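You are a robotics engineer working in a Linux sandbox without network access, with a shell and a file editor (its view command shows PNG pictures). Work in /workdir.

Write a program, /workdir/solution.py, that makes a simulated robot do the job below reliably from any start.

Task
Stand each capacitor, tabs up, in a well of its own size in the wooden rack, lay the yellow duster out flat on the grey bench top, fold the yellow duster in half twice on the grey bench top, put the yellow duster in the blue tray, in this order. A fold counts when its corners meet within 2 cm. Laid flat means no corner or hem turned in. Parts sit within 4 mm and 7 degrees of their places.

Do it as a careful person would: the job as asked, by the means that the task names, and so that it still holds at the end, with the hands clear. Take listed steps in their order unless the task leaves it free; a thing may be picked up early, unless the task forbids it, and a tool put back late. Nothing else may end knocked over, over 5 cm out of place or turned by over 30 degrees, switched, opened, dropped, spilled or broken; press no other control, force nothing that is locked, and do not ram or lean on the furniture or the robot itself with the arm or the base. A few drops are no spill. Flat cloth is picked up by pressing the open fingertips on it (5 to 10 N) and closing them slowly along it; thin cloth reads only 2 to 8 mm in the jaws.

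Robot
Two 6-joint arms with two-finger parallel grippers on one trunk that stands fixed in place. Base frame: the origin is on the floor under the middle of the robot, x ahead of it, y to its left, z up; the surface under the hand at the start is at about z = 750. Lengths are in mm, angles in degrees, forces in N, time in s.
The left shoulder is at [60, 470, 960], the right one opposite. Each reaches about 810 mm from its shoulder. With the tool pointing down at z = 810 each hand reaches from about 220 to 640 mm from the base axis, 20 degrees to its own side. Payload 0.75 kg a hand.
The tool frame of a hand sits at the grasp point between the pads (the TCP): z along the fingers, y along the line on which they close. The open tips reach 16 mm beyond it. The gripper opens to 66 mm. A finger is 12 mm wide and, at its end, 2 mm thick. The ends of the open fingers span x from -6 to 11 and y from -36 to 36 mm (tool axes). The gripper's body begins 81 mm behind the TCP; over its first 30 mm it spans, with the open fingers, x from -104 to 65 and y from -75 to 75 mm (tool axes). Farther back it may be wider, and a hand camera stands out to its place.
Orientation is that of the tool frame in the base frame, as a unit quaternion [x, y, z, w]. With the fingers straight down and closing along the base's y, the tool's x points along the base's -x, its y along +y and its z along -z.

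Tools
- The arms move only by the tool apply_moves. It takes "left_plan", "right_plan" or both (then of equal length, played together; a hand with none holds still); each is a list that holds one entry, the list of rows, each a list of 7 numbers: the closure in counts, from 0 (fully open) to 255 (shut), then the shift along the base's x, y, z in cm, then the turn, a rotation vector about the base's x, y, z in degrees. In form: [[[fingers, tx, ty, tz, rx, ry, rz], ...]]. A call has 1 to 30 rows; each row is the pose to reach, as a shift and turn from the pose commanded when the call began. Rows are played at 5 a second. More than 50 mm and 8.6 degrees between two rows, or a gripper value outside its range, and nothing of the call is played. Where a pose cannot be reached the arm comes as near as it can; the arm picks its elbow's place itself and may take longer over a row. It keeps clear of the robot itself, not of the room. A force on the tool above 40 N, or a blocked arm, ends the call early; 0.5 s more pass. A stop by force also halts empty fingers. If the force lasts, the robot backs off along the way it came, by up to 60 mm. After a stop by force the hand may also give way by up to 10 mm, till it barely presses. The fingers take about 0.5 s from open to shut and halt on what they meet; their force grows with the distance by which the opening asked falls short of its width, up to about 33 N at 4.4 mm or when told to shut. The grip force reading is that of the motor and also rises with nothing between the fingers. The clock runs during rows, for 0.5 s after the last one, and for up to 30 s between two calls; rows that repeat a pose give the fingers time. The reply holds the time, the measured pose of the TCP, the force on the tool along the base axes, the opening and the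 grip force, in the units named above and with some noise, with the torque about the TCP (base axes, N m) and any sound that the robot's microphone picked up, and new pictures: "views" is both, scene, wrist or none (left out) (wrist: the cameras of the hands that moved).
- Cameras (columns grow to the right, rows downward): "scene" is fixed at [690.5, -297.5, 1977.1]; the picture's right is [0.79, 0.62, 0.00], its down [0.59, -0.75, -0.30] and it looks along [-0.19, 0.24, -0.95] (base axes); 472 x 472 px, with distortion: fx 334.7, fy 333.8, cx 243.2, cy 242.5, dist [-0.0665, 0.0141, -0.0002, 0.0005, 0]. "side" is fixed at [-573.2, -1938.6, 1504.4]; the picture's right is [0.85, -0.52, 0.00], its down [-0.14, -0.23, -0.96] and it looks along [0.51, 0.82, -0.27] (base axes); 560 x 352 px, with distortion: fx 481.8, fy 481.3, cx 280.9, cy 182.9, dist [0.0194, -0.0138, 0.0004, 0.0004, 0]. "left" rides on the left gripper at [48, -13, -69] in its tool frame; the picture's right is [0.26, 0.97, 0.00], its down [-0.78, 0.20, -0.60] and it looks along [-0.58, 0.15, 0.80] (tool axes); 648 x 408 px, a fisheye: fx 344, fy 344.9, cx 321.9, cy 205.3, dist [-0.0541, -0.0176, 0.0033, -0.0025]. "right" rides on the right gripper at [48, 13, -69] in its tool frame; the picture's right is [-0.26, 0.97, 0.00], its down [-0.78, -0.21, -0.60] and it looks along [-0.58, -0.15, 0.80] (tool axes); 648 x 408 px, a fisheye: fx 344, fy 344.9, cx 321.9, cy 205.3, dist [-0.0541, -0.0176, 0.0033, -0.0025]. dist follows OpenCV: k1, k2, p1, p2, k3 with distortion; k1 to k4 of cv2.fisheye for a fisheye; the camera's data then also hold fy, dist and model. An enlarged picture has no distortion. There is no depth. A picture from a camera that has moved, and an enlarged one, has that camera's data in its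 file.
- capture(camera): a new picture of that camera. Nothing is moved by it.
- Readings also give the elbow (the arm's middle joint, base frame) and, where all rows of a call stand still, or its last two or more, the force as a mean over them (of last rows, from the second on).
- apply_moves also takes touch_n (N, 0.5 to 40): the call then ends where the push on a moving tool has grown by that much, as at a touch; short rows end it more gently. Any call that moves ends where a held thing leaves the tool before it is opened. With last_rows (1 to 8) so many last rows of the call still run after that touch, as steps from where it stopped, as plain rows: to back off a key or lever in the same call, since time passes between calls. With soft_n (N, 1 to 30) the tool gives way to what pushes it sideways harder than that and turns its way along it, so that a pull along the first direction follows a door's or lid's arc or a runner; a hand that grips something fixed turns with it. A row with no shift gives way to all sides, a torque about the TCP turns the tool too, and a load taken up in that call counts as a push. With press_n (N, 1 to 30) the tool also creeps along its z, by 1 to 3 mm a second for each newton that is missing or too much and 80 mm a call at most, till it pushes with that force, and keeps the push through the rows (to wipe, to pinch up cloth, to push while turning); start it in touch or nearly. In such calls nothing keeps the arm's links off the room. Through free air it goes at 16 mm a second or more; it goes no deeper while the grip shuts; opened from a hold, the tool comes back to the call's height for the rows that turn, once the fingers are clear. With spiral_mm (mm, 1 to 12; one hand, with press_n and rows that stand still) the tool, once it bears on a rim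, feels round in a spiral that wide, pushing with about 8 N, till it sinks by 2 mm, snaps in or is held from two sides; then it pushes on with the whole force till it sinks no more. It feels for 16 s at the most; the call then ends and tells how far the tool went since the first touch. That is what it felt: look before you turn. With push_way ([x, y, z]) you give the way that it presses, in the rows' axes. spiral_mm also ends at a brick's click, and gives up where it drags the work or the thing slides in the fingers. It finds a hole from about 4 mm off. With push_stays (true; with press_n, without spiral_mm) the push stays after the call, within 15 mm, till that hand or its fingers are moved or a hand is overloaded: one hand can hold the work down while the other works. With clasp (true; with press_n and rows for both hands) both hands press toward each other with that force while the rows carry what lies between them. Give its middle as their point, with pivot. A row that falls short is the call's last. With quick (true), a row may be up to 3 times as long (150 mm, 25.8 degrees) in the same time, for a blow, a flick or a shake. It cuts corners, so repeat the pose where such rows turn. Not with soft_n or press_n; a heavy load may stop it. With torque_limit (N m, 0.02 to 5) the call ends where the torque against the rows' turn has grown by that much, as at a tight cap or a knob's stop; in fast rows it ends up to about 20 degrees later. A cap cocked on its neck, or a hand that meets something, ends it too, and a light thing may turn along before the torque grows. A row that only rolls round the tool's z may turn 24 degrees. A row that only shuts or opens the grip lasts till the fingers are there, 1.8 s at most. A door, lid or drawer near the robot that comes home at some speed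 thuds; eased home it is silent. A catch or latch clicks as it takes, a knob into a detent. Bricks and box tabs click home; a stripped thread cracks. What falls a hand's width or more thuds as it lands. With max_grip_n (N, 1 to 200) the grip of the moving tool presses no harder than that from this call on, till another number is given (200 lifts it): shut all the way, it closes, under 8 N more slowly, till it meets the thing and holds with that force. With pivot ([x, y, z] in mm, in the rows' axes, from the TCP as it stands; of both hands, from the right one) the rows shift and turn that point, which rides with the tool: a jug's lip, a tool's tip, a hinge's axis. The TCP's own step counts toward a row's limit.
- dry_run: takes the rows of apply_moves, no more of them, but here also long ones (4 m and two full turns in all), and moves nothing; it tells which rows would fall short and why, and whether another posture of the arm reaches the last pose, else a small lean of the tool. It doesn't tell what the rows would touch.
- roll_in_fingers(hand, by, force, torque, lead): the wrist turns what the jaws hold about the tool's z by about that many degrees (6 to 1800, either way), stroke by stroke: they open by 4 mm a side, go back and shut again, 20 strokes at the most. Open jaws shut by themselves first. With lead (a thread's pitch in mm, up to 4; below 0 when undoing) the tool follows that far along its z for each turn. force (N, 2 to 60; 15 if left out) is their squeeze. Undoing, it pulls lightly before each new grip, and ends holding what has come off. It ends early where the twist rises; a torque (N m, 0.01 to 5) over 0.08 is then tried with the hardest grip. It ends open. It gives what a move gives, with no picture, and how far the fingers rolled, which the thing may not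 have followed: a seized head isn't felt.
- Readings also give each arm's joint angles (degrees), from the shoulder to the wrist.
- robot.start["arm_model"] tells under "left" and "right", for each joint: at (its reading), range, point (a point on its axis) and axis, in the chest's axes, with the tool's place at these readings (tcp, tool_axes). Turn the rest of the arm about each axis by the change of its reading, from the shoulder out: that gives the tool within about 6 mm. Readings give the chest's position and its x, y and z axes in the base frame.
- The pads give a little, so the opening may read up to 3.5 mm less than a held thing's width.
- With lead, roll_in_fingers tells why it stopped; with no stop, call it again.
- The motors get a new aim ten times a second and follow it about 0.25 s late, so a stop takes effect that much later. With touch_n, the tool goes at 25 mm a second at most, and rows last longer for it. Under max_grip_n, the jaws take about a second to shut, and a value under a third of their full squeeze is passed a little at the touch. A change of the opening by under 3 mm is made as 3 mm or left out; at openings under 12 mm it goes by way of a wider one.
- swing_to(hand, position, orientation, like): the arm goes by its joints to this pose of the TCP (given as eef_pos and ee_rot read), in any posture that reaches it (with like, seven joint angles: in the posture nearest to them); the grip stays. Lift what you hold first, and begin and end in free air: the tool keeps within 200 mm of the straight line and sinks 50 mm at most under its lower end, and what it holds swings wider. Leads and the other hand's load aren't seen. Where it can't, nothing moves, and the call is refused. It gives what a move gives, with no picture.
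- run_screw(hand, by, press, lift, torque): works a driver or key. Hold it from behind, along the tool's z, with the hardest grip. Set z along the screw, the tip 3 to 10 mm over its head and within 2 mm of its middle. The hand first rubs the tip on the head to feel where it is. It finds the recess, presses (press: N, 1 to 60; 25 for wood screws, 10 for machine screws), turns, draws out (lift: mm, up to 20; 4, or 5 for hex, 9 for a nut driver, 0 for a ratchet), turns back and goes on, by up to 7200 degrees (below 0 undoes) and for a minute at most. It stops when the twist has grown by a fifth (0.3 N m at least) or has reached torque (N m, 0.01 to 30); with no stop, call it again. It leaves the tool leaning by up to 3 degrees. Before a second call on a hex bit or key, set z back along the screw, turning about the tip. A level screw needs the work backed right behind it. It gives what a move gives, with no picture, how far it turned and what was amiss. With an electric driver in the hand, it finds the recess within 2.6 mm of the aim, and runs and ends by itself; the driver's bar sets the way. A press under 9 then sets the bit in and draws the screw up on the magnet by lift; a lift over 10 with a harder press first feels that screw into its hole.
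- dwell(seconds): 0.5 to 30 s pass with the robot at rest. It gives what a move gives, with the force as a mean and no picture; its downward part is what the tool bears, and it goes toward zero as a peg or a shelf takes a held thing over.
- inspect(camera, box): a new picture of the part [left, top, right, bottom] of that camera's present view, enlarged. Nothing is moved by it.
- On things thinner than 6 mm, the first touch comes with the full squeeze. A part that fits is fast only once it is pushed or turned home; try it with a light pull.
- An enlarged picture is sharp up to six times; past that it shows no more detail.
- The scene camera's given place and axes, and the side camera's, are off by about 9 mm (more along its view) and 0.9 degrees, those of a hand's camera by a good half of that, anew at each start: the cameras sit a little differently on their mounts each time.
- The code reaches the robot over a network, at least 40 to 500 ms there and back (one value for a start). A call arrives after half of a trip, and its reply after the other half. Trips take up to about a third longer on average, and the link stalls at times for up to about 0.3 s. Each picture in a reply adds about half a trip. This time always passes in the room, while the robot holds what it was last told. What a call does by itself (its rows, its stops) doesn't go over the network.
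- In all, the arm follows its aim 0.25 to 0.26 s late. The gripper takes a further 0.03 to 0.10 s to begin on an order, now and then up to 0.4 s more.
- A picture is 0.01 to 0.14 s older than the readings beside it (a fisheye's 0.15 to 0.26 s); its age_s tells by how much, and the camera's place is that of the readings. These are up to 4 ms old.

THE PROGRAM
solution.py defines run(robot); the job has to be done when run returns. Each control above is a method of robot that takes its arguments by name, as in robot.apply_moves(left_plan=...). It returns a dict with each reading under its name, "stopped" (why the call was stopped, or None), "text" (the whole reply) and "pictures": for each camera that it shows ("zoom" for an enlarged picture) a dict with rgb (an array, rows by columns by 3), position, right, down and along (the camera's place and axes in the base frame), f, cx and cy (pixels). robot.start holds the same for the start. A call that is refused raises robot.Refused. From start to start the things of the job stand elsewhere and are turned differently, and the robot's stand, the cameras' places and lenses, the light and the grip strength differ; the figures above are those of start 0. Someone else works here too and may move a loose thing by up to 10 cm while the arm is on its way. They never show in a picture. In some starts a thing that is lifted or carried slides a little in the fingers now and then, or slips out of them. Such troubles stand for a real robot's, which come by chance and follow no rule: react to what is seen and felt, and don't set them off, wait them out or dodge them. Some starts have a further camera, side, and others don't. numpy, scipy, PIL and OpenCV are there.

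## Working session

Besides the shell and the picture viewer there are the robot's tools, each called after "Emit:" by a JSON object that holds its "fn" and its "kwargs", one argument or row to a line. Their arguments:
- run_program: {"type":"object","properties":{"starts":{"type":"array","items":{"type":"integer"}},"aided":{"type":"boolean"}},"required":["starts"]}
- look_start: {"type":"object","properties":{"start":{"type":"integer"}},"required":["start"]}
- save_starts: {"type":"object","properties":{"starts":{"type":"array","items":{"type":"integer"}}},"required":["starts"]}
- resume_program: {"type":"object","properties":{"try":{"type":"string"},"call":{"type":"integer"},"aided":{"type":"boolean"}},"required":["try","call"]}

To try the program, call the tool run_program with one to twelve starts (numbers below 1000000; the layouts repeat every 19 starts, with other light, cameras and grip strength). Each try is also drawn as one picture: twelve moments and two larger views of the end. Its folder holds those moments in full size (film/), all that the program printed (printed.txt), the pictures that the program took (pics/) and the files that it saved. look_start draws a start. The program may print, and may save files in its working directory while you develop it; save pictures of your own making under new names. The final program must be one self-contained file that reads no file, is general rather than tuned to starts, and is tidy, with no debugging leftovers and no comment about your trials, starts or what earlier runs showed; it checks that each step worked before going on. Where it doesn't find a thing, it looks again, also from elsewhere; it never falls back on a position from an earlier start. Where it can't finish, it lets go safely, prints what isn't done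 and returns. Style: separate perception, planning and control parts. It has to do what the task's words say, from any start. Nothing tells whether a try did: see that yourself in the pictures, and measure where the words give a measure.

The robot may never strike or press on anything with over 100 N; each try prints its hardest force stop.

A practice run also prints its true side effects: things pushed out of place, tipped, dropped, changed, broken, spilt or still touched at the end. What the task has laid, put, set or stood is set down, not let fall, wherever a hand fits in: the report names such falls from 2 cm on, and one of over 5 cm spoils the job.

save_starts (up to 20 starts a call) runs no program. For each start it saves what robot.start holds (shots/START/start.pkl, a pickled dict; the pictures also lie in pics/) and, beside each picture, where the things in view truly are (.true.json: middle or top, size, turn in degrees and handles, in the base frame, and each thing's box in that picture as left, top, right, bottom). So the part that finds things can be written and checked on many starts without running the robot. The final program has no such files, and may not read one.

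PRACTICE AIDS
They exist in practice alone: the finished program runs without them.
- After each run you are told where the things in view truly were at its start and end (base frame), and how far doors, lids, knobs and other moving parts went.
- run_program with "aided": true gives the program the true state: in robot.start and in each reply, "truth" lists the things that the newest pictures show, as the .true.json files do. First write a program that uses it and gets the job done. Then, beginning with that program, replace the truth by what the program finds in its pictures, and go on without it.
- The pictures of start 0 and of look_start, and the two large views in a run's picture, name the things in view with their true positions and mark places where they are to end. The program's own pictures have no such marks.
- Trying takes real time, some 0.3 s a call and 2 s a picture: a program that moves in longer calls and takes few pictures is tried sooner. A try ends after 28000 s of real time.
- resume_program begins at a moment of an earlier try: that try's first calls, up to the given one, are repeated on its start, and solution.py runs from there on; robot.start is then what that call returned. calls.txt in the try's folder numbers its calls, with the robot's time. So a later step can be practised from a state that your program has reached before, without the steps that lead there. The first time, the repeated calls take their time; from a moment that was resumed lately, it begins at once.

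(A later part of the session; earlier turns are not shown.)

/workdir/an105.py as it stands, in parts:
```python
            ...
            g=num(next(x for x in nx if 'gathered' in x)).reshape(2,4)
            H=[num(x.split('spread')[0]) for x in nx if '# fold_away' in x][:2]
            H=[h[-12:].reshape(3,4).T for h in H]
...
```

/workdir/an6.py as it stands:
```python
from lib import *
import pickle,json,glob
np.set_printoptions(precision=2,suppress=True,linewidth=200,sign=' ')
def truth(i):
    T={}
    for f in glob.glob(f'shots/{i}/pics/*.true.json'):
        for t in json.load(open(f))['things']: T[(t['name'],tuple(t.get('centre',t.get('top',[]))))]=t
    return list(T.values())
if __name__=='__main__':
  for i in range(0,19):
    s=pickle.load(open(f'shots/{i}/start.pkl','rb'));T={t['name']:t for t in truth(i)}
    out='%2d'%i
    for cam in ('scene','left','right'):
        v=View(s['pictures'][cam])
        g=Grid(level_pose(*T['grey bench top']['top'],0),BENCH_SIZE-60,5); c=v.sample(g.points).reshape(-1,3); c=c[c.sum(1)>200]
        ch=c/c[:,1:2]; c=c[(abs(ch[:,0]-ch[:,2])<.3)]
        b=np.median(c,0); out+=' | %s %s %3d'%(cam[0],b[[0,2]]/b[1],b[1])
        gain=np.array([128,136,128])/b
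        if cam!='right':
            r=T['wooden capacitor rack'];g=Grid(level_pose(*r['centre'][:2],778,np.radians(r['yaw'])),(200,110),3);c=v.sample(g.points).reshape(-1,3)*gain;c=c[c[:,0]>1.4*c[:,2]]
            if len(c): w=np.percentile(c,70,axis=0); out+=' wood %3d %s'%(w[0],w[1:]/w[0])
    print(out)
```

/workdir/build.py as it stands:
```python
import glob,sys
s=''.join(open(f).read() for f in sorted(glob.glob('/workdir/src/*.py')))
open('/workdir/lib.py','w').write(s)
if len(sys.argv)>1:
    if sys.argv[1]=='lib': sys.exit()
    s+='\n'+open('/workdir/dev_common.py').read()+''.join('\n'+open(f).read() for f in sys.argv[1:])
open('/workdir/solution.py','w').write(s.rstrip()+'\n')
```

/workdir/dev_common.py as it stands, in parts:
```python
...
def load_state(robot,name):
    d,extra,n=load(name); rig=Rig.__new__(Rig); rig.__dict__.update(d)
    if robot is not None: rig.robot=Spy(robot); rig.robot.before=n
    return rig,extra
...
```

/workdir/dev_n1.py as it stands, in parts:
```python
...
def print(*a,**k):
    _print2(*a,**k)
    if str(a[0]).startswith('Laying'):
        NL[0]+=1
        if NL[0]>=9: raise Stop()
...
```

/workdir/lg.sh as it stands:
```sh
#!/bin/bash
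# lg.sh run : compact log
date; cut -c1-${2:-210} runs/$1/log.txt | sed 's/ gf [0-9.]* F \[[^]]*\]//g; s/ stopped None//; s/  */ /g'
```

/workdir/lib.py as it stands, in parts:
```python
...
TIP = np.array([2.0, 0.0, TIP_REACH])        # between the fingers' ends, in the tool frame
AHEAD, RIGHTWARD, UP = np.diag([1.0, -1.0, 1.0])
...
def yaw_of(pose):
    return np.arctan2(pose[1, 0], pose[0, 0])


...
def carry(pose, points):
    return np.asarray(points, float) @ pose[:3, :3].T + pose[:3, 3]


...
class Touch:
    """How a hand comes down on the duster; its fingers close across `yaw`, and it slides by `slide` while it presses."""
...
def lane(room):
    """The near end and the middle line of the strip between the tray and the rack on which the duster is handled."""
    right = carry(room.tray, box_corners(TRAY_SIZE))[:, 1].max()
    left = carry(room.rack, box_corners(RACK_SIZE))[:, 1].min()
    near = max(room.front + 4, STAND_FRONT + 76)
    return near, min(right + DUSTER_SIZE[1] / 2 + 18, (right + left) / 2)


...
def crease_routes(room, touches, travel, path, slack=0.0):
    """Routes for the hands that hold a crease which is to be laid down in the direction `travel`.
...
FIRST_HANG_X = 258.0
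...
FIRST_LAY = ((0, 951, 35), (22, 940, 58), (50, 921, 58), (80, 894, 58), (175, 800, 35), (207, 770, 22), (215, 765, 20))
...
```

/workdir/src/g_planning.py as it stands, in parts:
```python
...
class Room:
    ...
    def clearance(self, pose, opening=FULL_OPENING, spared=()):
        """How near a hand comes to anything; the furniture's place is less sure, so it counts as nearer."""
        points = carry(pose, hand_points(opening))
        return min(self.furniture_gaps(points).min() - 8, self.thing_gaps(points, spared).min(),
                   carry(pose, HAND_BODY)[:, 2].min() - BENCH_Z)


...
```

```bash
cd /workdir; for f in runs/12[12]_start*/log.txt; do grep -E "# fold_rightward" $f | cut -c1-170 | sed "s|^   # fold_rightward|$(echo $f | cut -c6-16)|"; done 2>&1
```

```text
121_start20 x [284, 284, 280, 277] y [169, 153, 145, 179] z [768, 769, 768, 780] spread 36 2.8 2.8 top 
121_start20 x [291, 290, 286, 288] y [105, 100, 95, 104] z [754, 753, 751, 755] spread 12 2.8 3.1 top 
121_start27 x [285, 294, 293, 295] y [167, 143, 155, 162] z [787, 776, 772, 769] spread 28 2.9 3.2 top 
121_start27 x [294, 288, 287, 300] y [98, 64, 73, 104] z [754, 751, 751, 751] spread 42 2.9 2.9 top 
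121_start29 x [287, 283, 282, 286] y [172, 158, 158, 165] z [769, 767, 769, 783] spread 18 2.9 4.6 top 
121_start29 x [302, 299, 292, 299] y [112, 111, 99, 107] z [754, 751, 751, 754] spread 17 2.7 4.5 top 
121_start31 x [286, 285, 281, 279] y [168, 152, 147, 171] z [767, 767, 770, 783] spread 27 2.7 3.1 top 
121_start31 x [302, 299, 293, 297] y [107, 104, 93, 99] z [755, 754, 751, 755] spread 17 2.7 3.4 top 
121_start32 x [269, 277, 278, 279] y [179, 144, 146, 177] z [788, 775, 772, 776] spread 38 3.3 3.7 top 
121_start32 x [285, 289, 291, 292] y [101, 94, 98, 107] z [760, 751, 752, 755] spread 14 3.3 3.7 top 
121_start35 x [279, 273, 284, 278] y [167, 192, 190, 176] z [771, 786, 771, 768] spread 30 3.1 3.1 top 
121_start35 x [293, 296, 301, 297] y [107, 115, 119, 120] z [751, 757, 754, 753] spread 15 3.1 3.1 top 
122_start22 x [388, 367, 285, 310] y [133, 74, 139, 162] z [759, 751, 770, 792] spread 113 3.8 12.8 top 
122_start22 x [389, 400, 298, 318] y [91, -19, -3, 61] z [759, 751, 751, 751] spread 131 3.0 7.2 top 
122_start22 x [311, 284, 276, 299] y [184, 162, 161, 179] z [772, 765, 768, 793] spread 42 3.0 3.2 top 
122_start22 x [317, 297, 288, 305] y [83, 86, 73, 70] z [756, 752, 753, 754] spread 31 3.0 3.5 top 
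122_start24 x [280, 276, 283, 282] y [140, 161, 160, 143] z [772, 785, 774, 766] spread 26 3.0 3.3 top 
122_start24 x [287, 290, 294, 295] y [47, 57, 63, 64] z [751, 756, 755, 752] spread 19 2.6 3.3 top 
122_start33 x [286, 289, 290, 291] y [144, 156, 156, 151] z [767, 780, 763, 763] spread 18 2.8 3.4 top 
122_start33 x [290, 294, 297, 297] y [60, 64, 70, 67] z [751, 755, 754, 752] spread 13 2.8 3.7 top 
122_start42 x [283, 280, 288, 286] y [148, 169, 156, 154] z [768, 778, 768, 763] spread 23 3.0 3.0 top 
122_start42 x [296, 300, 302, 299] y [62, 73, 72, 71] z [751, 755, 753, 752] spread 12 2.9 3.0 top 
122_start49 x [285, 287, 284, 280] y [176, 158, 156, 170] z [770, 768, 768, 782] spread 20 3.2 4.2 top 
122_start49 x [298, 298, 294, 295] y [76, 73, 67, 72] z [755, 753, 751, 756] spread 11 3.0 4.0 top 
122_start53 x [273, 284, 279, 283] y [180, 138, 145, 170] z [785, 767, 769, 769] spread 46 2.5 3.8 top 
122_start53 x [290, 311, 294, 299] y [65, 46, 67, 72] z [759, 751, 751, 753] spread 29 2.5 3.4 top 
```

```bash
cd /workdir; for f in runs/122_start*/log.txt; do grep -E "# fold_away" $f | cut -c1-170 | sed "s|^   # fold_away|$(echo $f | cut -c6-16)|"; done 2>&1; ./lg.sh 122_start28 200 | tail -75
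```

```text
122_start22 x [257, 280, 255, 260] y [185, -97, -118, 176] z [772, 778, 786, 771] spread 303 2.5 2.5 top 
122_start22 x [304, 314, 311, 293] y [186, -100, -117, 176] z [754, 751, 751, 752] spread 303 2.5 2.5 top 
122_start22 x [263, 260, 258, 263] y [191, -100, -106, 187] z [769, 768, 768, 769] spread 297 2.5 2.5 top 
122_start22 x [302, 297, 292, 295] y [195, -102, -107, 191] z [751, 751, 752, 751] spread 302 2.5 2.2 top 
122_start22 x [260, 248, 251, 266] y [-101, 188, 206, -86] z [765, 771, 787, 764] spread 308 2.5 2.5 top 
122_start22 x [293, 298, 314, 293] y [-103, 191, 202, -91] z [751, 751, 751, 752] spread 306 2.5 2.2 top 
122_start24 x [262, 258, 259, 267] y [-124, 170, 164, -122] z [767, 766, 767, 767] spread 294 2.3 2.3 top 
122_start24 x [297, 296, 300, 300] y [-125, 171, 170, -123] z [753, 753, 751, 751] spread 296 2.3 2.3 top 
122_start25 x [275, 284, 274, 269] y [-109, 178, 190, -104] z [769, 772, 785, 770] spread 299 2.4 2.2 top 
122_start25 x [305, 302, 311, 293] y [-113, 182, 193, -104] z [752, 753, 751, 751] spread 306 2.3 1.9 top 
122_start25 x [265, 251, 245, 276] y [-132, 164, 184, -102] z [787, 768, 790, 775] spread 317 2.3 2.4 top 
122_start25 x [312, 296, 318, 307] y [-132, 167, 184, -109] z [751, 751, 754, 751] spread 316 2.2 2.4 top 
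122_start25 x [243, 250, 266, 290] y [187, -97, -110, 178] z [792, 767, 763, 778] spread 300 2.4 2.2 top 
122_start25 x [313, 300, 324, 300] y [185, -102, -111, 183] z [767, 762, 751, 751] spread 297 2.3 2.2 top 
122_start28 x [237, 250, 279, 259] y [-107, 183, 178, -107] z [769, 769, 768, 767] spread 290 2.2 2.2 top 
122_start28 x [297, 297, 332, 329] y [-113, 181, 184, -112] z [758, 751, 751, 751] spread 299 2.2 2.2 top 
122_start33 x [266, 263, 263, 272] y [-115, 178, 179, -112] z [766, 772, 768, 767] spread 294 2.5 2.2 top 
122_start33 x [293, 297, 300, 299] y [-115, 181, 180, -113] z [751, 753, 751, 751] spread 296 2.2 1.9 top 
122_start38 x [262, 247, 245, 265] y [-104, 183, 193, -101] z [768, 786, 786, 767] spread 298 2.3 2.3 top 
122_start38 x [304, 322, 330, 296] y [-102, 192, 204, -87] z [751, 751, 752, 751] spread 307 2.3 2.3 top 
122_start42 x [252, 251, 279, 262] y [-115, 178, 173, -114] z [769, 768, 766, 769] spread 293 2.3 2.3 top 
122_start42 x [300, 302, 308, 297] y [-114, 183, 183, -111] z [752, 752, 751, 751] spread 297 2.3 2.3 top 
122_start49 x [250, 271, 264, 248] y [172, -110, -117, 179] z [766, 772, 770, 767] spread 296 2.5 2.5 top 
122_start49 x [299, 303, 298, 301] y [181, -112, -117, 182] z [751, 751, 751, 752] spread 299 2.2 2.5 top 
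122_start53 x [243, 247, 251, 254] y [177, -115, -116, 173] z [767, 765, 764, 767] spread 293 2.3 2.3 top 
122_start53 x [295, 295, 296, 297] y [180, -117, -118, 176] z [753, 755, 753, 751] spread 298 2.3 2.3 top 
122_start55 x [278, 278, 270, 271] y [-111, 177, 194, -96] z [768, 768, 785, 770] spread 306 2.3 2.1 top 
122_start55 x [300, 304, 314, 290] y [-111, 183, 198, -98] z [751, 751, 759, 751] spread 309 2.3 2.1 top 
122_start55 x [268, 240, 271, 271] y [-111, 179, 195, -99] z [770, 769, 784, 769] spread 306 2.3 2.3 top 
122_start55 x [291, 296, 320, 293] y [-109, 185, 195, -97] z [751, 759, 751, 751] spread 305 2.3 2.3 top 
 follow_furniture call 650 t 1261.5 ([448, -250], [607, 344])
 look_at_duster call 651 t 1261.5 area 54.7 frame [200, 291] [279, 152]/0.93/1 [485, -104]/0.90/1 [288, -104]/0.86/1 [477, 171]/0.50/1 [287, 26]/0.42/1 truth [[288, -100, 757], [280, 155, 751], [333,
 near_width 262.0
 near_width 262.0
 drag call 656 t 1275.0 L[351, 176, 796] 64.2 R[359, -100, 796] 64.0
 follow_furniture call 658 t 1280.1 ([448, -250], [607, 344])
 look_at_duster call 659 t 1280.1 area 58.9 frame [199, 309] [276, 172]/0.94/2 [483, -115]/0.93/1 [286, -123]/0.76/1 [474, 182]/0.70/1 truth [[287, -119, 758], [276, 174, 751], [330, 186, 751], [322,
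 near_width 296.0
 flatten_ridge call 659 t 1280.1 
 follow_furniture call 661 t 1282.3 ([448, -250], [607, 344])
 look_at_duster call 662 t 1282.3 area 58.9 frame [199, 309] [276, 172]/0.93/1 [483, -115]/0.93/1 [286, -122]/0.77/1 [474, 182]/0.70/1 truth [[287, -119, 758], [276, 174, 751], [330, 186, 751], [322,
 lies_halved call 662 t 1282.3 False
 raise_ridge TROUBLE its outline is not as it should be call 662 t 1282.3
Laying the duster out anew: its outline is not as it should be.
 put_down call 662 t 1282.3 L[258, 499, 1026] 64.2 R[277, -439, 1004] 64.0
 follow_furniture call 664 t 1284.4 ([448, -250], [607, 344])
 look_at_duster call 665 t 1284.4 area 58.9 frame [199, 308] [276, 172]/0.93/1 [483, -115]/0.93/1 [286, -122]/0.78/1 [474, 182]/0.70/1 truth [[287, -119, 758], [276, 174, 751], [330, 186, 751], [322,
 lies_flat call 665 t 1284.4 False
 far_corner_touches call 665 t 1284.4 []
 first_touch call 665 t 1284.4 left [294, 138] yaw -357 lean 5
 pinch_up call 672 t 1304.9 L[295, 138, 762] 2.0 R[278, -441, 1005] 64.0
 pinchers call 672 t 1304.9 ['left']
 hang_up call 676 t 1319.7 L[396, 39, 1379] 2.0 R[332, -106, 953] 64.0
 lowest_tip call 682 t 1326.2 [412, -27, 942] truth [413, -28, 943]
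 lowest_grip call 682 t 1326.2 (47, [415, -26, 961], 61)
 lowest_tip call 689 t 1335.4 [451, -4, 939] truth [450, -6, 939]
 lowest_grip call 689 t 1335.4 (8, [446, 5, 958], 60)
 take_lowest_corner call 692 t 1341.5 L[395, 39, 1378] 2.0 R[457, 24, 956] 1.8
 hold_level call 693 t 1345.7 L[472, 249, 1059] 2.0 R[472, -146, 1062] 1.8
 look_at_duster call 698 t 1351.0 area 53.0 frame [253, 316] [502, -61]/0.90/2 [458, 96]/0.60/1 truth [[458, 99, 751], [285, 241, 758], [502, -59, 755], [275, -188, 845]] spread 439
 follows -0.25 [332, 7]
 follows 0.94 [380, 44]
 apex_touch call 698 t 1351.0 left [467, -65] yaw -62 lean 29
 release call 700 t 1355.5 
 release_beside_tray call 700 t 1355.5 L[281, 226, 819] 30.0 R[283, -174, 825] 1.8
 drift None cost 0.025
 aim call 703 t 1362.2 (False, ['left [467, -65] yaw -62 lean 29'])
 look_at_duster call 708 t 1367.5 area 57.4 frame [234, 390] [500, -71]/0.86/2 [454, 87]/0.63/2 [316, -161]/-0.19/0 truth [[455, 90, 751], [276, 223, 751], [500, -68, 756], [267, -169, 847]] spread 4
 follows 0.90 [378, 34]
 apex_touch call 708 t 1367.5 left [466, -74] yaw -62 lean 32
 drift [ 4. -5. 0.] cost 0.034
 aim call 710 t 1373.7 (True, ['left [470, -79] yaw -62 lean 32'])
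 pinch_up call 716 t 1386.1 L[467, -86, 765] 2.2 R[283, -172, 827] 1.8
 pinchers call 716 t 1386.1 ['left']
 pinch_apex call 716 t 1386.1 ('left', 'keeper', None)
 release call 719 t 1391.2 
 release_beside_tray call 719 t 1391.2 L[487, 20, 813] 2.2 R[298, -60, 923] 29.8
 hang_up call 723 t 1407.4 L[395, 39, 1380] 2.2 R[329, -107, 952] 65.8
 lowest_tip call 729 t 1413.8 [387, 10, 931] truth [387, 10, 931]
 lowest_grip call 729 t 1413.8 (45, [380, 15, 950], 70)
 lowest_tip call 736 t 1423.1 [416, 21, 930] truth [419, 23, 930]
 lowest_grip call 736 t 1423.1 (25, [407, 22, 949], 88)
 take_lowest_corner call 739 t 1429.3 L[394, 39, 1380] 2.2 R[410, 45, 947] 1.8
 hold_level call 740 t 1434.7 L[473, 251, 1060] 2.2 R[473, -151, 1060] 1.8
 look_at_duster call 745 t 1440.4 area 38.9 frame [188, 329] [452, -60]/0.63/2 truth [[277, -215, 846], [451, -55, 753], [283, 198, 759], [263, -24, 768]] spread 422
 follows -0.87 [299, 2]
 apex_touch call 745 t 1440.4 left [420, -72] yaw -47 lean 23
 release call 747 t 1444.8 
 release_beside_tray call 747 t 1444.8 L[280, 194, 819] 30.2 R[283, -205, 825] 1.8
 drift None cost 0.025
 aim call 750 t 1452.3 (False, ['left [420, -72] yaw -47 lean 23'])
 look_at_duster call 755 t 1457.5 area 42.0 frame [199, 365] [454, -72]/0.63/2 [305, -188]/0.12/1 truth [[272, -201, 847], [454, -66, 753], [272, 200, 751], [267, -47, 762]] spread 412
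 follows -0.93 [302, -12]
 apex_touch call 755 t 1457.5 left [422, -85] yaw -45 lean 26
 drift [ 3. -1. 0.] cost 0.042
 aim call 757 t 1464.0 (True, ['left [425, -86] yaw -45 lean 26'])
 pinch_up call 763 t 1476.4 L[427, -91, 767] 2.0 R[283, -204, 826] 1.8
 pinchers call 763 t 1476.4 ['left']
 pinch_apex call 763 t 1476.4 ('left', 'keeper', 'left')
 release call 766 t 1481.7 
 release_beside_tray call 766 t 1481.7 L[447, 50, 815] 2.0 R[300, -66, 922] 29.8
 hang_up call 770 t 1497.9 L[395, 38, 1379] 2.0 R[330, -108, 952] 65.8
GAVE UP time
 # END x [370, 418, 412, 400] y [-10, 36, 82, 41] z [1169, 1371, 1002, 918] spread 453 2.0 65.8 top 
STATE end call 774 t 1501.6 real 3511
```

```bash
cd /workdir; cat > lg2.sh <<'E'
awk '/STATE racked/{p=1} p' runs/$1/log.txt | grep -E "TROUBLE|^Tak|^Lay|first_touch|apex_touch|pinch_apex|take_lowest|follows|lies_flat|far_corner_t|pinchers|lay_away|hold_level|first_fold" | sed -E 's/ call [0-9]+ t / /; s/^ +//' | cut -c1-${2:-110}
E
chmod +x lg2.sh; ./lg2.sh 122_start21
```

```text
lies_flat 451.5 False
far_corner_touches 451.5 []
first_touch 451.5 left [335, 130] yaw 12 lean 5
pinchers 470.8 ['left']
take_lowest_corner 502.6 L[392, 44, 1380] 2.1 R[423, 61, 962] 1.7
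hold_level 507.2 L[472, 248, 1060] 2.1 R[470, -142, 1059] 1.7
follows 0.72 [326, 13]
follows 1.00 [360, 56]
apex_touch 512.9 left [453, -45] yaw -53 lean 23
pinchers 540.6 ['left']
pinch_apex 540.6 ('left', 'keeper', None)
take_lowest_corner 578.9 L[398, 45, 1379] 2.1 R[361, 29, 948] 1.7
hold_level 584.7 L[476, 255, 1060] 1.9 R[474, -145, 1061] 1.5
follows -0.62 [328, 37]
apex_touch 590.7 left [439, -48] yaw -50 lean 20
follows -0.73 [329, 14]
apex_touch 610.6 left [443, -65] yaw -45 lean 26
pinchers 636.4 ['left']
pinch_apex 636.4 ('left', 'keeper', 'left')
take_lowest_corner 676.0 L[394, 45, 1382] 2.3 R[403, 29, 938] 1.9
hold_level 681.8 L[473, 261, 1061] 2.3 R[475, -152, 1061] 1.9
follows 1.00 [370, 5]
follows -0.25 [324, 10]
apex_touch 687.6 right [458, 112] yaw 59 lean 44
pinchers 713.7 ['right']
pinch_apex 713.7 ('right', 'keeper', 'left')
lay_away 768.3 L[257, 500, 1023] 40.1 R[277, -439, 1005] 39.9
lies_flat 768.3 False
far_corner_touches 768.3 []
first_touch 768.3 right [286, -79] yaw -357 lean 5
pinchers 794.6 ['right']
take_lowest_corner 824.8 L[388, 40, 954] 1.7 R[397, -4, 1377] 2.3
hold_level 829.5 L[472, 252, 1058] 1.7 R[473, -145, 1055] 2.3
follows 0.95 [374, 10]
follows -0.27 [365, 14]
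apex_touch 835.3 right [462, 114] yaw 53 lean 38
follows 0.26 [399, 4]
apex_touch 856.2 right [449, 125] yaw 55 lean 38
pinch_up TROUBLE the duster is not in the fingers 879.2
pinchers 882.7 []
pinch_apex 887.7 (None, 'keeper', None)
take_lowest_corner 922.3 L[392, 43, 1377] 1.7 R[452, 23, 956] 1.5
hold_level 926.8 L[472, 252, 1059] 1.7 R[471, -143, 1062] 1.3
follows 0.31 [364, 27]
apex_touch 932.6 left [449, -83] yaw -62 lean 32
pinchers 965.5 ['left']
pinch_apex 965.5 ('left', 'keeper', None)
take_lowest_corner 1019.2 L[392, 46, 1380] 2.3 R[368, 99, 1037] 1.9
hold_level 1023.7 L[392, 215, 1345] 2.3 R[393, -105, 1342] 1.9
take_lowest_corner 1049.2 L[343, -29, 963] 1.9 R[395, -5, 1379] 1.9
hold_level 1054.2 L[475, 248, 1061] 1.5 R[472, -141, 1056] 1.9
follows -0.64 [371, 14]
follows 0.96 [379, 34]
apex_touch 1060.0 left [452, -84] yaw -68 lean 32
pinchers 1088.0 ['left']
pinch_apex 1088.0 ('left', 'keeper', None)
take_lowest_corner 1137.6 L[393, 44, 1380] 2.5 R[398, 64, 956] 1.7
hold_level 1143.3 L[473, 250, 1060] 2.5 R[473, -141, 1059] 1.7
follows 0.21 [338, 34]
apex_touch 1149.3 left [436, -65] yaw -55 lean 23
pinchers 1179.5 ['left']
pinch_apex 1179.5 ('left', 'keeper', 'left')
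take_lowest_corner 1217.9 L[393, 45, 1381] 1.9 R[394, -4, 952] 10.7
hold_level 1224.0 L[473, 253, 1062] 1.7 R[473, -146, 1061] 10.5
follows 0.94 [379, 9]
apex_touch 1229.9 left [461, -97] yaw -49 lean 38
pinchers 1260.1 ['left']
pinch_apex 1260.1 ('left', 'keeper', 'left')
Taking the duster up anew: the duster does not open out.
lies_flat 1287.2 False
far_corner_touches 1287.2 []
first_touch 1287.2 right [473, -29] yaw 47 lean 8
pinchers 1311.2 ['right']
take_lowest_corner 1363.3 L[412, -3, 992] 1.9 R[395, -6, 1379] 2.9
hold_level 1368.0 L[475, 236, 1059] 1.9 R[472, -127, 1062] 2.9
follows 0.95 [332, -67]
follows 0.35 [331, 82]
apex_touch 1373.7 right [429, 25] yaw 39 lean 20
follows 0.78 [331, -48]
apex_touch 1393.6 right [432, 37] yaw 33 lean 20
pinchers 1415.5 ['right']
pinch_apex 1415.5 ('right', 'keeper', None)
take_lowest_corner 1451.4 L[362, -22, 939] 1.7 R[399, -4, 1379] 2.1
hold_level 1457.3 L[473, 257, 1060] 1.7 R[474, -151, 1058] 2.1
follows 0.77 [331, 20]
follows 1.00 [325, 36]
apex_touch 1462.9 left [426, -61] yaw -57 lean 20
pinchers 1492.2 ['left']
pinch_apex 1492.2 ('left', 'keeper', 'right')
```

```bash
cd /workdir; ./lg2.sh 122_start26
```

```text
lies_flat 408.4 False
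far_corner_touches 408.4 []
first_touch 408.4 left [393, 126] yaw 17 lean 5
pinch_up TROUBLE the duster is not in the fingers 429.6
pinchers 433.2 []
Taking the duster up anew: the fingers miss it.
lies_flat 437.4 False
far_corner_touches 437.4 []
first_touch 437.4 left [387, 143] yaw 10 lean 5
pinch_up TROUBLE the duster is not in the fingers 457.7
pinchers 461.3 []
Taking the duster up anew: the fingers miss it.
lies_flat 465.4 False
far_corner_touches 465.4 []
first_touch 465.4 left [384, 160] yaw 8 lean 5
pinch_up TROUBLE the duster is not in the fingers 490.6
pinchers 494.3 []
Taking the duster up anew: the fingers miss it.
lies_flat 498.4 False
far_corner_touches 498.4 []
first_touch 498.4 left [381, 177] yaw 9 lean 5
pinchers 520.1 ['left']
take_lowest_corner 551.3 L[393, -39, 1388] 2.0 R[348, -84, 970] 1.6
hold_level 556.8 L[476, 162, 1061] 2.0 R[476, -229, 1060] 1.6
follows 1.00 [344, -77]
follows 0.76 [342, -24]
apex_touch 562.5 right [445, 23] yaw 61 lean 20
follows 0.87 [346, -69]
apex_touch 583.9 right [443, 29] yaw 53 lean 20
pinchers 611.1 ['right']
pinch_apex 611.1 ('right', 'keeper', None)
take_lowest_corner 647.1 L[406, -77, 919] 1.2 R[394, -96, 1380] 2.8
hold_level 653.2 L[475, 180, 1063] 1.2 R[476, -248, 1065] 2.8
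apex_touch 658.9 None
pinch_apex 658.9 (None, 'keeper', 'right')
take_lowest_corner 697.8 L[431, -107, 932] 1.6 R[392, -94, 1381] 2.8
hold_level 703.8 L[477, 176, 1060] 1.6 R[475, -243, 1067] 2.8
follows 0.99 [350, -86]
apex_touch 709.4 right [445, 15] yaw 56 lean 20
pinchers 741.9 ['right']
pinch_apex 741.9 ('right', 'keeper', 'right')
take_lowest_corner 777.0 L[427, -86, 950] 1.6 R[396, -95, 1380] 2.4
hold_level 782.6 L[475, 169, 1063] 1.6 R[475, -234, 1065] 2.4
follows 0.98 [377, -102]
apex_touch 788.4 right [468, -1] yaw 49 lean 20
pinchers 824.6 ['right']
pinch_apex 824.6 ('right', 'keeper', 'right')
take_lowest_corner 885.1 L[406, -106, 944] 2.0 R[394, -97, 1384] 2.4
hold_level 891.0 L[476, 171, 1061] 2.0 R[475, -237, 1063] 2.4
follows 0.88 [352, -87]
apex_touch 896.7 right [463, 1] yaw 53 lean 20
follows 0.98 [355, -54]
apex_touch 919.1 right [464, 33] yaw 49 lean 20
pinchers 943.3 ['right']
pinch_apex 943.3 ('right', 'keeper', 'right')
Taking the duster up anew: the duster does not open out.
lies_flat 973.7 False
far_corner_touches 973.7 []
first_touch 973.7 right [457, -36] yaw -1 lean 5
pinchers 998.8 ['right']
take_lowest_corner 1028.3 L[390, -81, 979] 1.6 R[392, -94, 1384] 1.6
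hold_level TROUBLE stopped in row 15 (right hand): the held thing left the tool; the commanded pose is now the
Taking the duster up anew: stopped in row 15 (right hand): the held thing left the tool; the commanded pose is
lies_flat 1058.0 False
far_corner_touches 1058.0 []
first_touch 1058.0 right [327, 56] yaw -346 lean 8
pinchers 1082.4 ['right']
take_lowest_corner 1112.4 L[437, -67, 1006] 1.6 R[396, -93, 1380] 2.4
hold_level 1117.2 L[395, 143, 1347] 1.6 R[397, -209, 1345] 2.4
take_lowest_corner 1143.6 L[395, -42, 1378] 1.6 R[356, -82, 1005] 1.6
hold_level 1148.2 L[397, 143, 1343] 1.6 R[395, -207, 1347] 1.6
take_lowest_corner 1187.1 L[405, -68, 1004] 1.2 R[394, -93, 1381] 1.6
hold_level TROUBLE the duster is not in the fingers 1191.8
Taking the duster up anew: the duster is not in the fingers.
lies_flat 1212.8 False
far_corner_touches 1212.8 []
first_touch 1212.8 left [472, 64] yaw -45 lean 5
pinchers 1240.2 ['left']
take_lowest_corner 1271.8 L[395, -41, 1383] 2.4 R[345, -39, 955] 1.6
hold_level 1276.7 L[478, 169, 1059] 2.4 R[475, -228, 1061] 1.6
follows 0.99 [318, -12]
apex_touch 1282.5 left [416, -108] yaw -58 lean 32
follows 0.97 [324, -31]
apex_touch 1307.0 None
pinch_apex 1307.0 (None, 'keeper', None)
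take_lowest_corner 1343.9 L[380, -152, 968] 1.6 R[390, -92, 1382] 1.6
hold_level 1349.2 L[475, 162, 1060] 1.6 R[473, -225, 1058] 1.6
follows 1.00 [332, -158]
follows 1.00 [306, -16]
apex_touch 1354.7 left [424, -84] yaw -31 lean 29
pinchers 1382.5 ['left']
pinch_apex 1382.5 ('left', 'keeper', None)
hang_up TROUBLE the left arm does not reach [ 382.  -34. 1383.] 1391.8
Taking the duster up anew: the left arm does not reach [ 382.  -34. 1383.].
lies_flat 1413.0 False
far_corner_touches 1413.0 []
first_touch 1413.0 left [293, 72] yaw -60 lean 5
pinchers 1437.5 ['left']
take_lowest_corner 1480.8 L[394, -40, 1384] 5.6 R[356, -51, 1054] 2.0
hold_level 1484.9 L[397, 121, 1344] 5.2 R[396, -188, 1346] 2.0
```

```bash
cd /workdir; grep -A14 first_fold_touches runs/122_start38/log.txt | cut -c1-200; cat an41.py; grep -n "def clearance" -A32 src/g_planning.py; grep -n "def hand_points" -A22 src/*.py
```

```text
  first_fold_touches call 565 t 1213.0 ['left [459, 172] yaw -90 lean 12', 'right [457, -95] yaw 90 lean 12']
    drift [ 0.  0.  0.] cost 0.005
    drift [-1. -2.  0.] cost 0.002
  aim call 568 t 1219.7 (True, ['left [459, 172] yaw -90 lean 12', 'right [456, -97] yaw 90 lean 12'])
      gathered L[460, 167, 755] 2.3 R[457, -92, 755] 2.3
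  pinch_up call 574 t 1235.9 L[460, 167, 763] 2.3 R[457, -92, 765] 2.3
   # fold_away x [262, 247, 245, 265] y [-104, 183, 193, -101] z [768, 786, 786, 767] spread 298 2.3 2.3 top 
   # fold_away x [304, 322, 330, 296] y [-102, 192, 204, -87] z [751, 751, 752, 751] spread 307 2.3 2.3 top 
      releasing L[475, 165, 809] 2.3 R[474, -95, 764] 2.3
  release call 580 t 1251.4 
STATE 03_fold_away call 580 t 1251.4 real 2589
  follow_furniture call 582 t 1256.7 ([457, -246], [534, 348])
  look_at_duster call 583 t 1256.7 area 58.8 frame [199, 308] [492, -110]/0.92/2 [504, 187]/0.51/2 truth [[304, -101, 751], [322, 192, 751], [330, 204, 752], [296, -87, 751]] spread 306
  lies_halved call 583 t 1256.7 False
  raise_ridge TROUBLE its outline is not as it should be call 583 t 1256.7
# dry run of the cloth plans with a fake robot that follows perfectly
from off import *
import lib
rig,E=load_state(None,'runs/012_start13/racked.pkl'); L,R=rig.arms
rooms=load('rooms.pkl')
for s_,r_ in (rooms.items() if isinstance(rooms,dict) else enumerate(rooms)): r_.bench=make_pose((r_.bench[0,3]-2,114,750))
class Fake(Rig):
    def know_command(s,a): pass
    def move(s,routes,speed=160,spin=36,free=True):
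        arms=list(routes); timed=timed_rows([[a.pose]+list(routes[a]) for a in arms],speed,spin)
        tr=[a.joints_along(p) for a,p in zip(arms,timed)]
        s.t+=len(timed[0])*.2+.9
        for k in range(len(timed[0])):
            for a,t in zip(arms,tr): a.joints=t[k]
            for a in arms:
                c=s.room.clearance(a.pose,a.opening if a.closure<250 else 5)
                if c<s.worst[0]: s.worst=(round(c),s.tag,a.side,a.tip.round())
                pit=np.degrees(a.joints[4])
                if pit<s.pitch[0]: s.pitch=(round(pit),s.tag,a.side)
            g=hands_gap(L.pose,R.pose)
            if g<s.gap[0]: s.gap=(round(g),s.tag)
            if s.show and k%s.show==0: print('    ',s.tag,*[(a.tip.round(),a.pose[:3,2].round(2)) for a in s.arms],round(g))
    def press(s,routes,f,openings=None):
        for a in routes:
            a.joints=a.joints_along(routes[a])[-1]
            if openings is not None: o=np.max(openings[-1]); a.closure=closure_for(o); a.opening=max(2,o)
        s.t+=2; return {'stopped':None}
    def grip(s,o,rows=1):
        for a in o: a.closure=closure_for(o[a]); a.opening=max(3,o[a])
rig.__class__=Fake; rig.show=0
REST=int('alt' in sys.argv)
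def tag(t): rig.tag=t
def fake_view(rig,a):
    class V: position=(a.pose@a.model.seat)[:3,3]
    return V,None
lib.hand_view=fake_view
def rect(x,y,size,yaw=0):
    fp=Footprint.__new__(Footprint); fp.grid=Grid(make_pose((x,y,751.5)),(480,420),1.0)
    fp.cloth=within(carry(inverse(level_pose(x,y,0,np.radians(yaw))),fp.grid.points),np.array(size,float)); fp.drift=lambda *a:np.zeros(3); return fp
def start(room):
    rig.room=room; rig.worst=(99,); rig.gap=(999,); rig.pitch=(99,); rig.t=0
    for a in rig.arms: a.rest=RESTS[a.side][REST if a is L else 0]; a.joints=a.model.joints_for(a.rest); a.closure=0; a.opening=66
def ts(t): return (t.arm.side[0],t.point[:2].round(),round(t.yaw),round(t.lean))
def dry(room,holder,keep=True,apex='near',PICK=1):
    start(room); near,mid=lane(room); dx=room.bench[0,3]-600
    tag('first'); t=any_touch(room,[holder],np.array([389+dx,125 if holder is L else 0,751.5]),40.)
    hover(rig,[t]); pinch_up(rig,[t],7); tag('hang'); hang_up(rig,room,holder,70.); tag('low')
    class Sil:
        def __init__(s,v,h,top): s.origin=v.position; s.left=np.cross(UP,unit(at_height(top-s.origin,0))); s.p=top+(20,10,-462)
        def tips(s,n): return unit(s.p-s.origin)[None]
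        def section(s,p): return np.array([-1,1])*(20+PICK*s.left[1]*30)
    lib.Silhouette=Sil
    take_lowest_corner(rig,room,holder,HANGING_YAWS); print('   yaw',round(degrees_of(rig.other(holder).pose[:3,2])),end=' '); tag('diag')
    class FP:
        follows=lambda *a:1; drift=lambda *a:np.zeros(3)
        def corners(s):
            k=holder if apex=='near' else rig.other(holder); p=at_height(k.tip+(195,-k.sign*125,0),751.5); a=unit(at_height(k.tip-p,0))
            return [Corner(p,np.array([a,square_to(a,np.array([0,-k.sign,0.]))]),1,0)]
    lib.look_at_duster=lambda *a:FP()
    lay_from_diagonal(rig,room,holder,holder if keep else None)
    tag('apex'); TT=[]; lib.apex_touch=lambda *a:(TT.append(apex_touch(*a)),TT[-1])[1]
    p=pinch_apex(rig,room,holder if keep else None); t=TT[-1]
    if p is None: raise Trouble('no apex')
    if not keep: tag('beside'); release_beside_tray(rig,room,rig.other(p)); stand_back(rig,rig.other(p))
    if keep:
        lib.look_afresh=lambda *a:(stand_back(rig),rect(near+200,mid,DUSTER_SIZE))[1]
        tag('raise'); raise_edge(rig,room); tag('lay'); lay_away(rig,room); tag('back'); stand_back(rig)
    else: tag('down'); put_down(rig,room)
    return ts(t),rig.worst,rig.gap,rig.pitch,round(rig.t)
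def passing(room,holder,drop):
    start(room); near,mid=lane(room); dx=room.bench[0,3]-600
    tag('first'); t=any_touch(room,[holder],np.array([389+dx,125 if holder is L else 0,751.5]),40.)
    hover(rig,[t]); pinch_up(rig,[t],7); tag('pass'); drops=[drop]*3+[462]*20
    class Sil:
        def __init__(s,v,h,top): s.origin=v.position; s.left=np.cross(UP,unit(at_height(top-s.origin,0))); s.p=top+(20,10,-drop if rig.right.closure<200 and holder is L or rig.left.closure<200 and holder is R else -462)
        def tips(s,n): return unit(s.p-s.origin)[None]
        def section(s,p): return np.array([-1,1])*10
    lib.Silhouette=Sil
    h,n=hold_by_diagonal(rig,room,holder,HANGING_YAWS)
    return h.side,n,rig.worst,rig.gap,rig.pitch,round(rig.t)
def folds(room,yaw=0):
    start(room); near,mid=lane(room); out=[]
    def see(fp): lib.look_afresh=lambda *a:(stand_back(rig),fp)[1]; return fp
    lib.lies_flat=lambda fp:True; rig.look=lambda a:None; lib.edge_near=lambda v,p,w:p-3*w
    fp=see(rect(near+208,mid,DUSTER_SIZE,yaw)); out+=map(ts,first_fold_touches(room,rig.arms,fp))
    tag('f1'); fold_away(rig,room); out.append(rig.worst); rig.worst=(99,)
    fp=see(rect(FIRST_HANG_X+124,mid,(198,298),yaw)); out+=map(ts,second_fold_touches(room,rig.arms,fp))
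    fps=[fp,rect(FIRST_HANG_X+124,mid,(198,285),yaw),rect(FIRST_HANG_X+120,mid,(198,272),yaw)]
    lib.look_afresh=lambda *a:(stand_back(rig),fps.pop(0))[1]
    tag('f2'); rig.thick=4; fold_rightward(rig,room); out.append(rig.worst); rig.worst=(99,)
    tag('str'); drag(rig,stretching_touches(room,rig.arms,rect(FIRST_HANG_X+120,mid,(198,272),yaw))); out.append(rig.worst); rig.worst=(99,)
    fps=[rect(FIRST_HANG_X+124,mid+10,(200,150),yaw),rect(*room.tray[:2,3]+(0,90),(200,150),yaw),rect(*room.tray[:2,3],(200,150),yaw)]
    lib.look_afresh=lambda *a:(stand_back(rig),fps.pop(0))[1]
    tag('tray'); rig.room=room.with_open_tray(); draw_into_tray(rig,room)
    return out,rig.worst,rig.gap,rig.pitch,round(rig.t)
if __name__=='__main__':
  if 'p' in sys.argv:
    for s in (1,11):
      for a in (L,R):
        for d in (230,300,390):
          try: print(s,a.side,d,*passing(rooms[s],a,d))
          except Trouble as e: print(s,a.side,d,'TROUBLE',rig.tag,e)
  elif 'f' in sys.argv:
    for s in (range(19) if "all" in sys.argv else (1,10,14)):
        try: print(s,*folds(rooms[s]))
        except Trouble as e: print(s,'TROUBLE',rig.tag,e)
  else:
   for s,args in [(s,(L,)) for s in (13,1,11,15)]+[(s,a) for s in (1,11) for a in ((R,),(L,False,'far',-1),(L,False),(R,True,'near',-1))]:
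    try: print(s,args[0].side,args[1:],*dry(rooms[s],*args))
    except Trouble as e: print(s,args[0].side,args[1:],'TROUBLE',rig.tag,e)
114:    def clearance(self, pose, opening=FULL_OPENING, spared=()):
115-        """How near a hand comes to anything; the furniture's place is less sure, so it counts as nearer."""
116-        points = carry(pose, hand_points(opening))
117-        return min(self.furniture_gaps(points).min() - 8, self.thing_gaps(points, spared).min(),
118-                   carry(pose, HAND_BODY)[:, 2].min() - BENCH_Z)
119-
120-
121-def ease_of(model, pose):
122-    """How many degrees the arm is from a limit, from full stretch or from a straight wrist at this pose."""
123-    joints = model.joints_for(pose)
124-    if joints is None:
125-        return -1.0
126-    return float(np.degrees(min(model.chain.margin(joints), joints[2] - np.radians(12), joints[4] - np.radians(6))))
127-
128-
129-def viewing_pose(model, target, axes, distance, ahead=14.0):
130-    """The pose from which the hand's camera sees `target` so many degrees ahead of the fingers' direction."""
131-    way = np.array([-np.sin(np.radians(ahead)), 0.0, np.cos(np.radians(ahead))])
132-    return make_pose(target - axes @ (model.seat[:3, 3] * (1, 0, 1) + distance * way), axes)
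133-
134-
135-# Yaw, lean, roll, the camera's distance, and how far ahead of the fingers the rack appears.
136-SURVEY_STAGES = (
137-    ('left', ((-25, -3, 0, 420, 42), (0, -5, 0, 420, 42), (30, -3, 0, 420, 42), (65, 10, 0, 390, 38))),
138-    ('left', ((35, 25, 10, 290, 14), (30, 5, -22, 270, 14), (0, 3, 0, 270, 14), (-30, 5, 18, 270, 14), (-15, 28, 0, 290, 14),
139-              (5, 12, 0, 290, 30))),
140-    ('right', ((65, 25, 0, 470, 30), (85, 10, 0, 480, 42), (45, 22, 22, 480, 36), (70, 32, -20, 560, 34),
141-               (100, 22, 15, 600, 44), (60, 18, 25, 640, 48), (80, 38, 0, 600, 28), (78, 12, -12, 700, 52))))
142-SURVEY_FLOOR_Z = 895.0
143-
144-
145-def survey_poses(room, model, ways):
146-    """Varied poses from which a hand's camera sees the rack."""
src/g_planning.py:29:def hand_points(opening):
src/g_planning.py-30-    return np.vstack([finger_points(opening), HAND_BODY])
src/g_planning.py-31-
src/g_planning.py-32-
src/g_planning.py-33-def distance_to_block(points, top, size, wall=np.inf):
src/g_planning.py-34-    """From a block that stands on the bench, or from its walls; `top` is the pose of the middle of its upper face."""
src/g_planning.py-35-    local = carry(inverse(top), points)
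src/g_planning.py-36-    across = outside(np.abs(local[:, :2]) - size[:2] / 2)
src/g_planning.py-37-    return outside(np.c_[np.maximum(across, -wall - across), local[:, 2]])
src/g_planning.py-38-
src/g_planning.py-39-
src/g_planning.py-40-@dataclass
src/g_planning.py-41-class Room:
src/g_planning.py-42-    """What is known of the things on the bench."""
src/g_planning.py-43-    bench: np.ndarray = None
src/g_planning.py-44-    card: np.ndarray = None
src/g_planning.py-45-    tray: np.ndarray = None
src/g_planning.py-46-    rack: np.ndarray = None
src/g_planning.py-47-    capacitors: list = field(default_factory=list)
src/g_planning.py-48-    tray_wall: float = np.inf                # the tray counts as solid unless a hand is meant to go into it
src/g_planning.py-49-
src/g_planning.py-50-    @property
src/g_planning.py-51-    def front(self):
```

```bash
cd /workdir; python3 build.py lib; cat > an106.py <<'E'
from off import *
import glob
rig,E=load_state(None,'runs/122_start38/02_lay_out_flat.pkl'); room=E['room']; L,R=rig.arms
print(lane(room),room.rack[:2,3],np.degrees(yaw_of(room.rack)),room.tray[:2,3])
y=lane(room)[1]
T=[Touch(L,np.array([459,y+134,751.5]),-90,12,39),Touch(R,np.array([459,y-134,751.5]),90,12,39)]
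for dy in (0,-6,-12,-18):
  for sh in (1,.5,0,-.5):
    lay=np.array(FIRST_LAY)+(FIRST_HANG_X,0,0)
    try:
        r=crease_routes(room,T,AHEAD,[(x,y+dy,z,t,t,sh) for x,z,t in lay])
        print(dy,sh,[round(carry(a,TIP)[2]-carry(b,TIP)[2]) for a,b in zip(r[L],r[R])],[round(room.clearance(a,10.)) for a in r[L][-3:]])
    except Trouble as e: print(dy,sh,e)
E
python3 an106.py; sed -n 1,28p src/g_planning.py; sed -n 52,113p src/g_planning.py
```

```text
(np.float64(256.5452690867819), np.float64(34.753826583790584)) [ 534.31  347.78] -84.78532816369338 [ 457.33 -246.14]
0 1 [0, 0, 0, 0, 0, 0, 12, 40, 44] [7, 5, 6]
0 0.5 [0, 0, 0, 0, 0, 0, 0, 32, 36] [5, 5, 7]
0 0 [0, 0, 0, 0, 0, 0, 0, 0, 0] [13, 10, 10]
0 -0.5 [0, 0, 0, 0, 0, 0, 0, 0, 0] [19, 16, 16]
-6 1 [0, 0, 0, 0, 0, 0, 0, 40, 44] [6, 6, 7]
-6 0.5 [0, 0, 0, 0, 0, 0, 0, 0, 0] [10, 8, 7]
-6 0 [0, 0, 0, 0, 0, 0, 0, 0, 0] [18, 16, 16]
-6 -0.5 [0, 0, 0, 0, 0, 0, 0, 0, 0] [24, 18, 17]
-12 1 [0, 0, 0, 0, 0, 0, 0, 12, 12] [8, 5, 6]
-12 0.5 [0, 0, 0, 0, 0, 0, 0, 0, 0] [16, 14, 12]
-12 0 [0, 0, 0, 0, 0, 0, 0, 0, 0] [23, 22, 20]
-12 -0.5 [0, 0, 0, 0, 0, 0, 0, 0, 0] [30, 26, 26]
-18 1 [0, 0, 0, 0, 0, 0, 0, -8, -12] [12, 9, 8]
-18 0.5 [0, 0, 0, 0, 0, 0, 0, 0, -4] [22, 19, 18]
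-18 0 [0, 0, 0, 0, 0, 0, 0, 0, 0] [29, 26, 26]
-18 -0.5 [0, 0, 0, 0, 0, 0, 0, 0, 0] [35, 32, 32]


# ======================================================================================================
# Planning: what is in the way, and poses that keep clear of it
# ======================================================================================================

STAND_FRONT, STAND_TOP_Z = 178.0, 832.0      # the robot's own stand


def box_surface(low, high, spacing):
    axes = [np.linspace(a, b, int((b - a) / spacing) + 2) for a, b in zip(low, high)]
    points = np.stack(np.meshgrid(*axes), -1).reshape(-1, 3)
    return points[np.any(np.isclose(points, low) | np.isclose(points, high), 1)]


def finger_points(opening):
    """Points on the two fingers, in the tool frame."""
    depth, across, face, side = (part.ravel() for part in np.meshgrid(
        [16, 8, 0, -10, -20, -32, -45, -60], np.linspace(-1, 1, 5), [0, 1], [-1, 1]))
    width, thickness = np.interp(depth, (-45, 16), (23, 7)), np.interp(depth, (-45, 16), (18, 3))
    return np.stack([2 + across * width, side * (opening / 2 + face * thickness), depth], 1)


HAND_BODY = np.vstack([box_surface(low, high, 18) for low, high in (
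    ((-26, -76, -110), (26, 76, -64)), ((28, -34, -100), (68, 34, -55)),
    ((-116, -25, -140), (-60, 25, -84)), ((-42, -42, -225), (42, 42, -110)))])


        """The x of the bench's near edge."""
        return self.bench[0, 3] - BENCH_SIZE[0] / 2

    @property
    def wall(self):
        return self.bench[1, 3] + BENCH_SIZE[1] / 2 + WALL_GAP

    def well_floor(self, well):
        return carry(self.rack, WELLS[well][1]) - WELL_DEPTH * UP

    def free_wells(self, kind):
        """The wells of this size that no capacitor fills or covers."""
        return [well for well, (size, _) in enumerate(WELLS) if size == kind and all(
            each.distances(self.well_floor(well)[None] + (WELL_DEPTH + 15) * UP)[0] > kind.radius + 2 for each in self.capacitors)]

    def all_seated(self):
        return sum(each.well is not None for each in self.capacitors) == len(WELLS)

    def loose_capacitors(self):
        return [each for each in self.capacitors if each.well is None]

    def neighbours(self, foot, but):
        """The capacitors that may be in the way of a hand that comes down on `foot`, the nearest first."""
        near = [each for each in self.capacitors if each is not but and flat_distance(each.middle, foot) < 125]
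        return sorted(near, key=lambda each: flat_distance(each.middle, foot))

    def place_rack(self, pose):
        self.rack = pose
        for each in self.capacitors:
            if each.well is not None:
                each.pose = make_pose(self.well_floor(each.well))

    def with_open_tray(self):
        return replace(self, tray_wall=10.0)

    def in_tray(self, points, margin=0.0):
        return within(carry(inverse(self.tray), points), TRAY_SIZE, -margin)

    def over_rack(self, points):
        return within(carry(inverse(self.rack), points), RACK_SIZE)

    def open_bench(self, points):
        """Which points lie on the bench, but not under the rack or the card."""
        return (within(carry(inverse(self.bench), points), BENCH_SIZE, 5) & (self.furniture_gaps(points) > WALL_GAP - 5)
                & ~within(carry(inverse(self.rack), points), RACK_SIZE, 5))

    def furniture_gaps(self, points):
        """Each point's distance from the wall, the robot's stand and the instruction card."""
        gaps = np.minimum(self.wall - points[:, 1], outside(np.c_[points[:, 0] - STAND_FRONT, points[:, 2] - STAND_TOP_Z]))
        if self.card is not None:
            local = carry(inverse(self.card), points)
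            front = local @ unit((-CARD_SIZE[2], 0, CARD_RIDGE))
            gaps = np.minimum(gaps, outside(np.c_[front, np.abs(local[:, 1]) - CARD_SIZE[1] / 2]))
        return gaps

    def thing_gaps(self, points, spared=()):
        """Each point's distance from the rack, the tray and the capacitors, but for those `spared`."""
        gaps = [distance_to_block(points, *block) for block in ((self.rack, RACK_SIZE), (self.tray, TRAY_SIZE, self.tray_wall))
                if block[0] is not None]
        gaps += [each.distances(points) for each in self.capacitors if each not in spared]
        return np.min(gaps + [np.full(len(points), np.inf)], 0)
```

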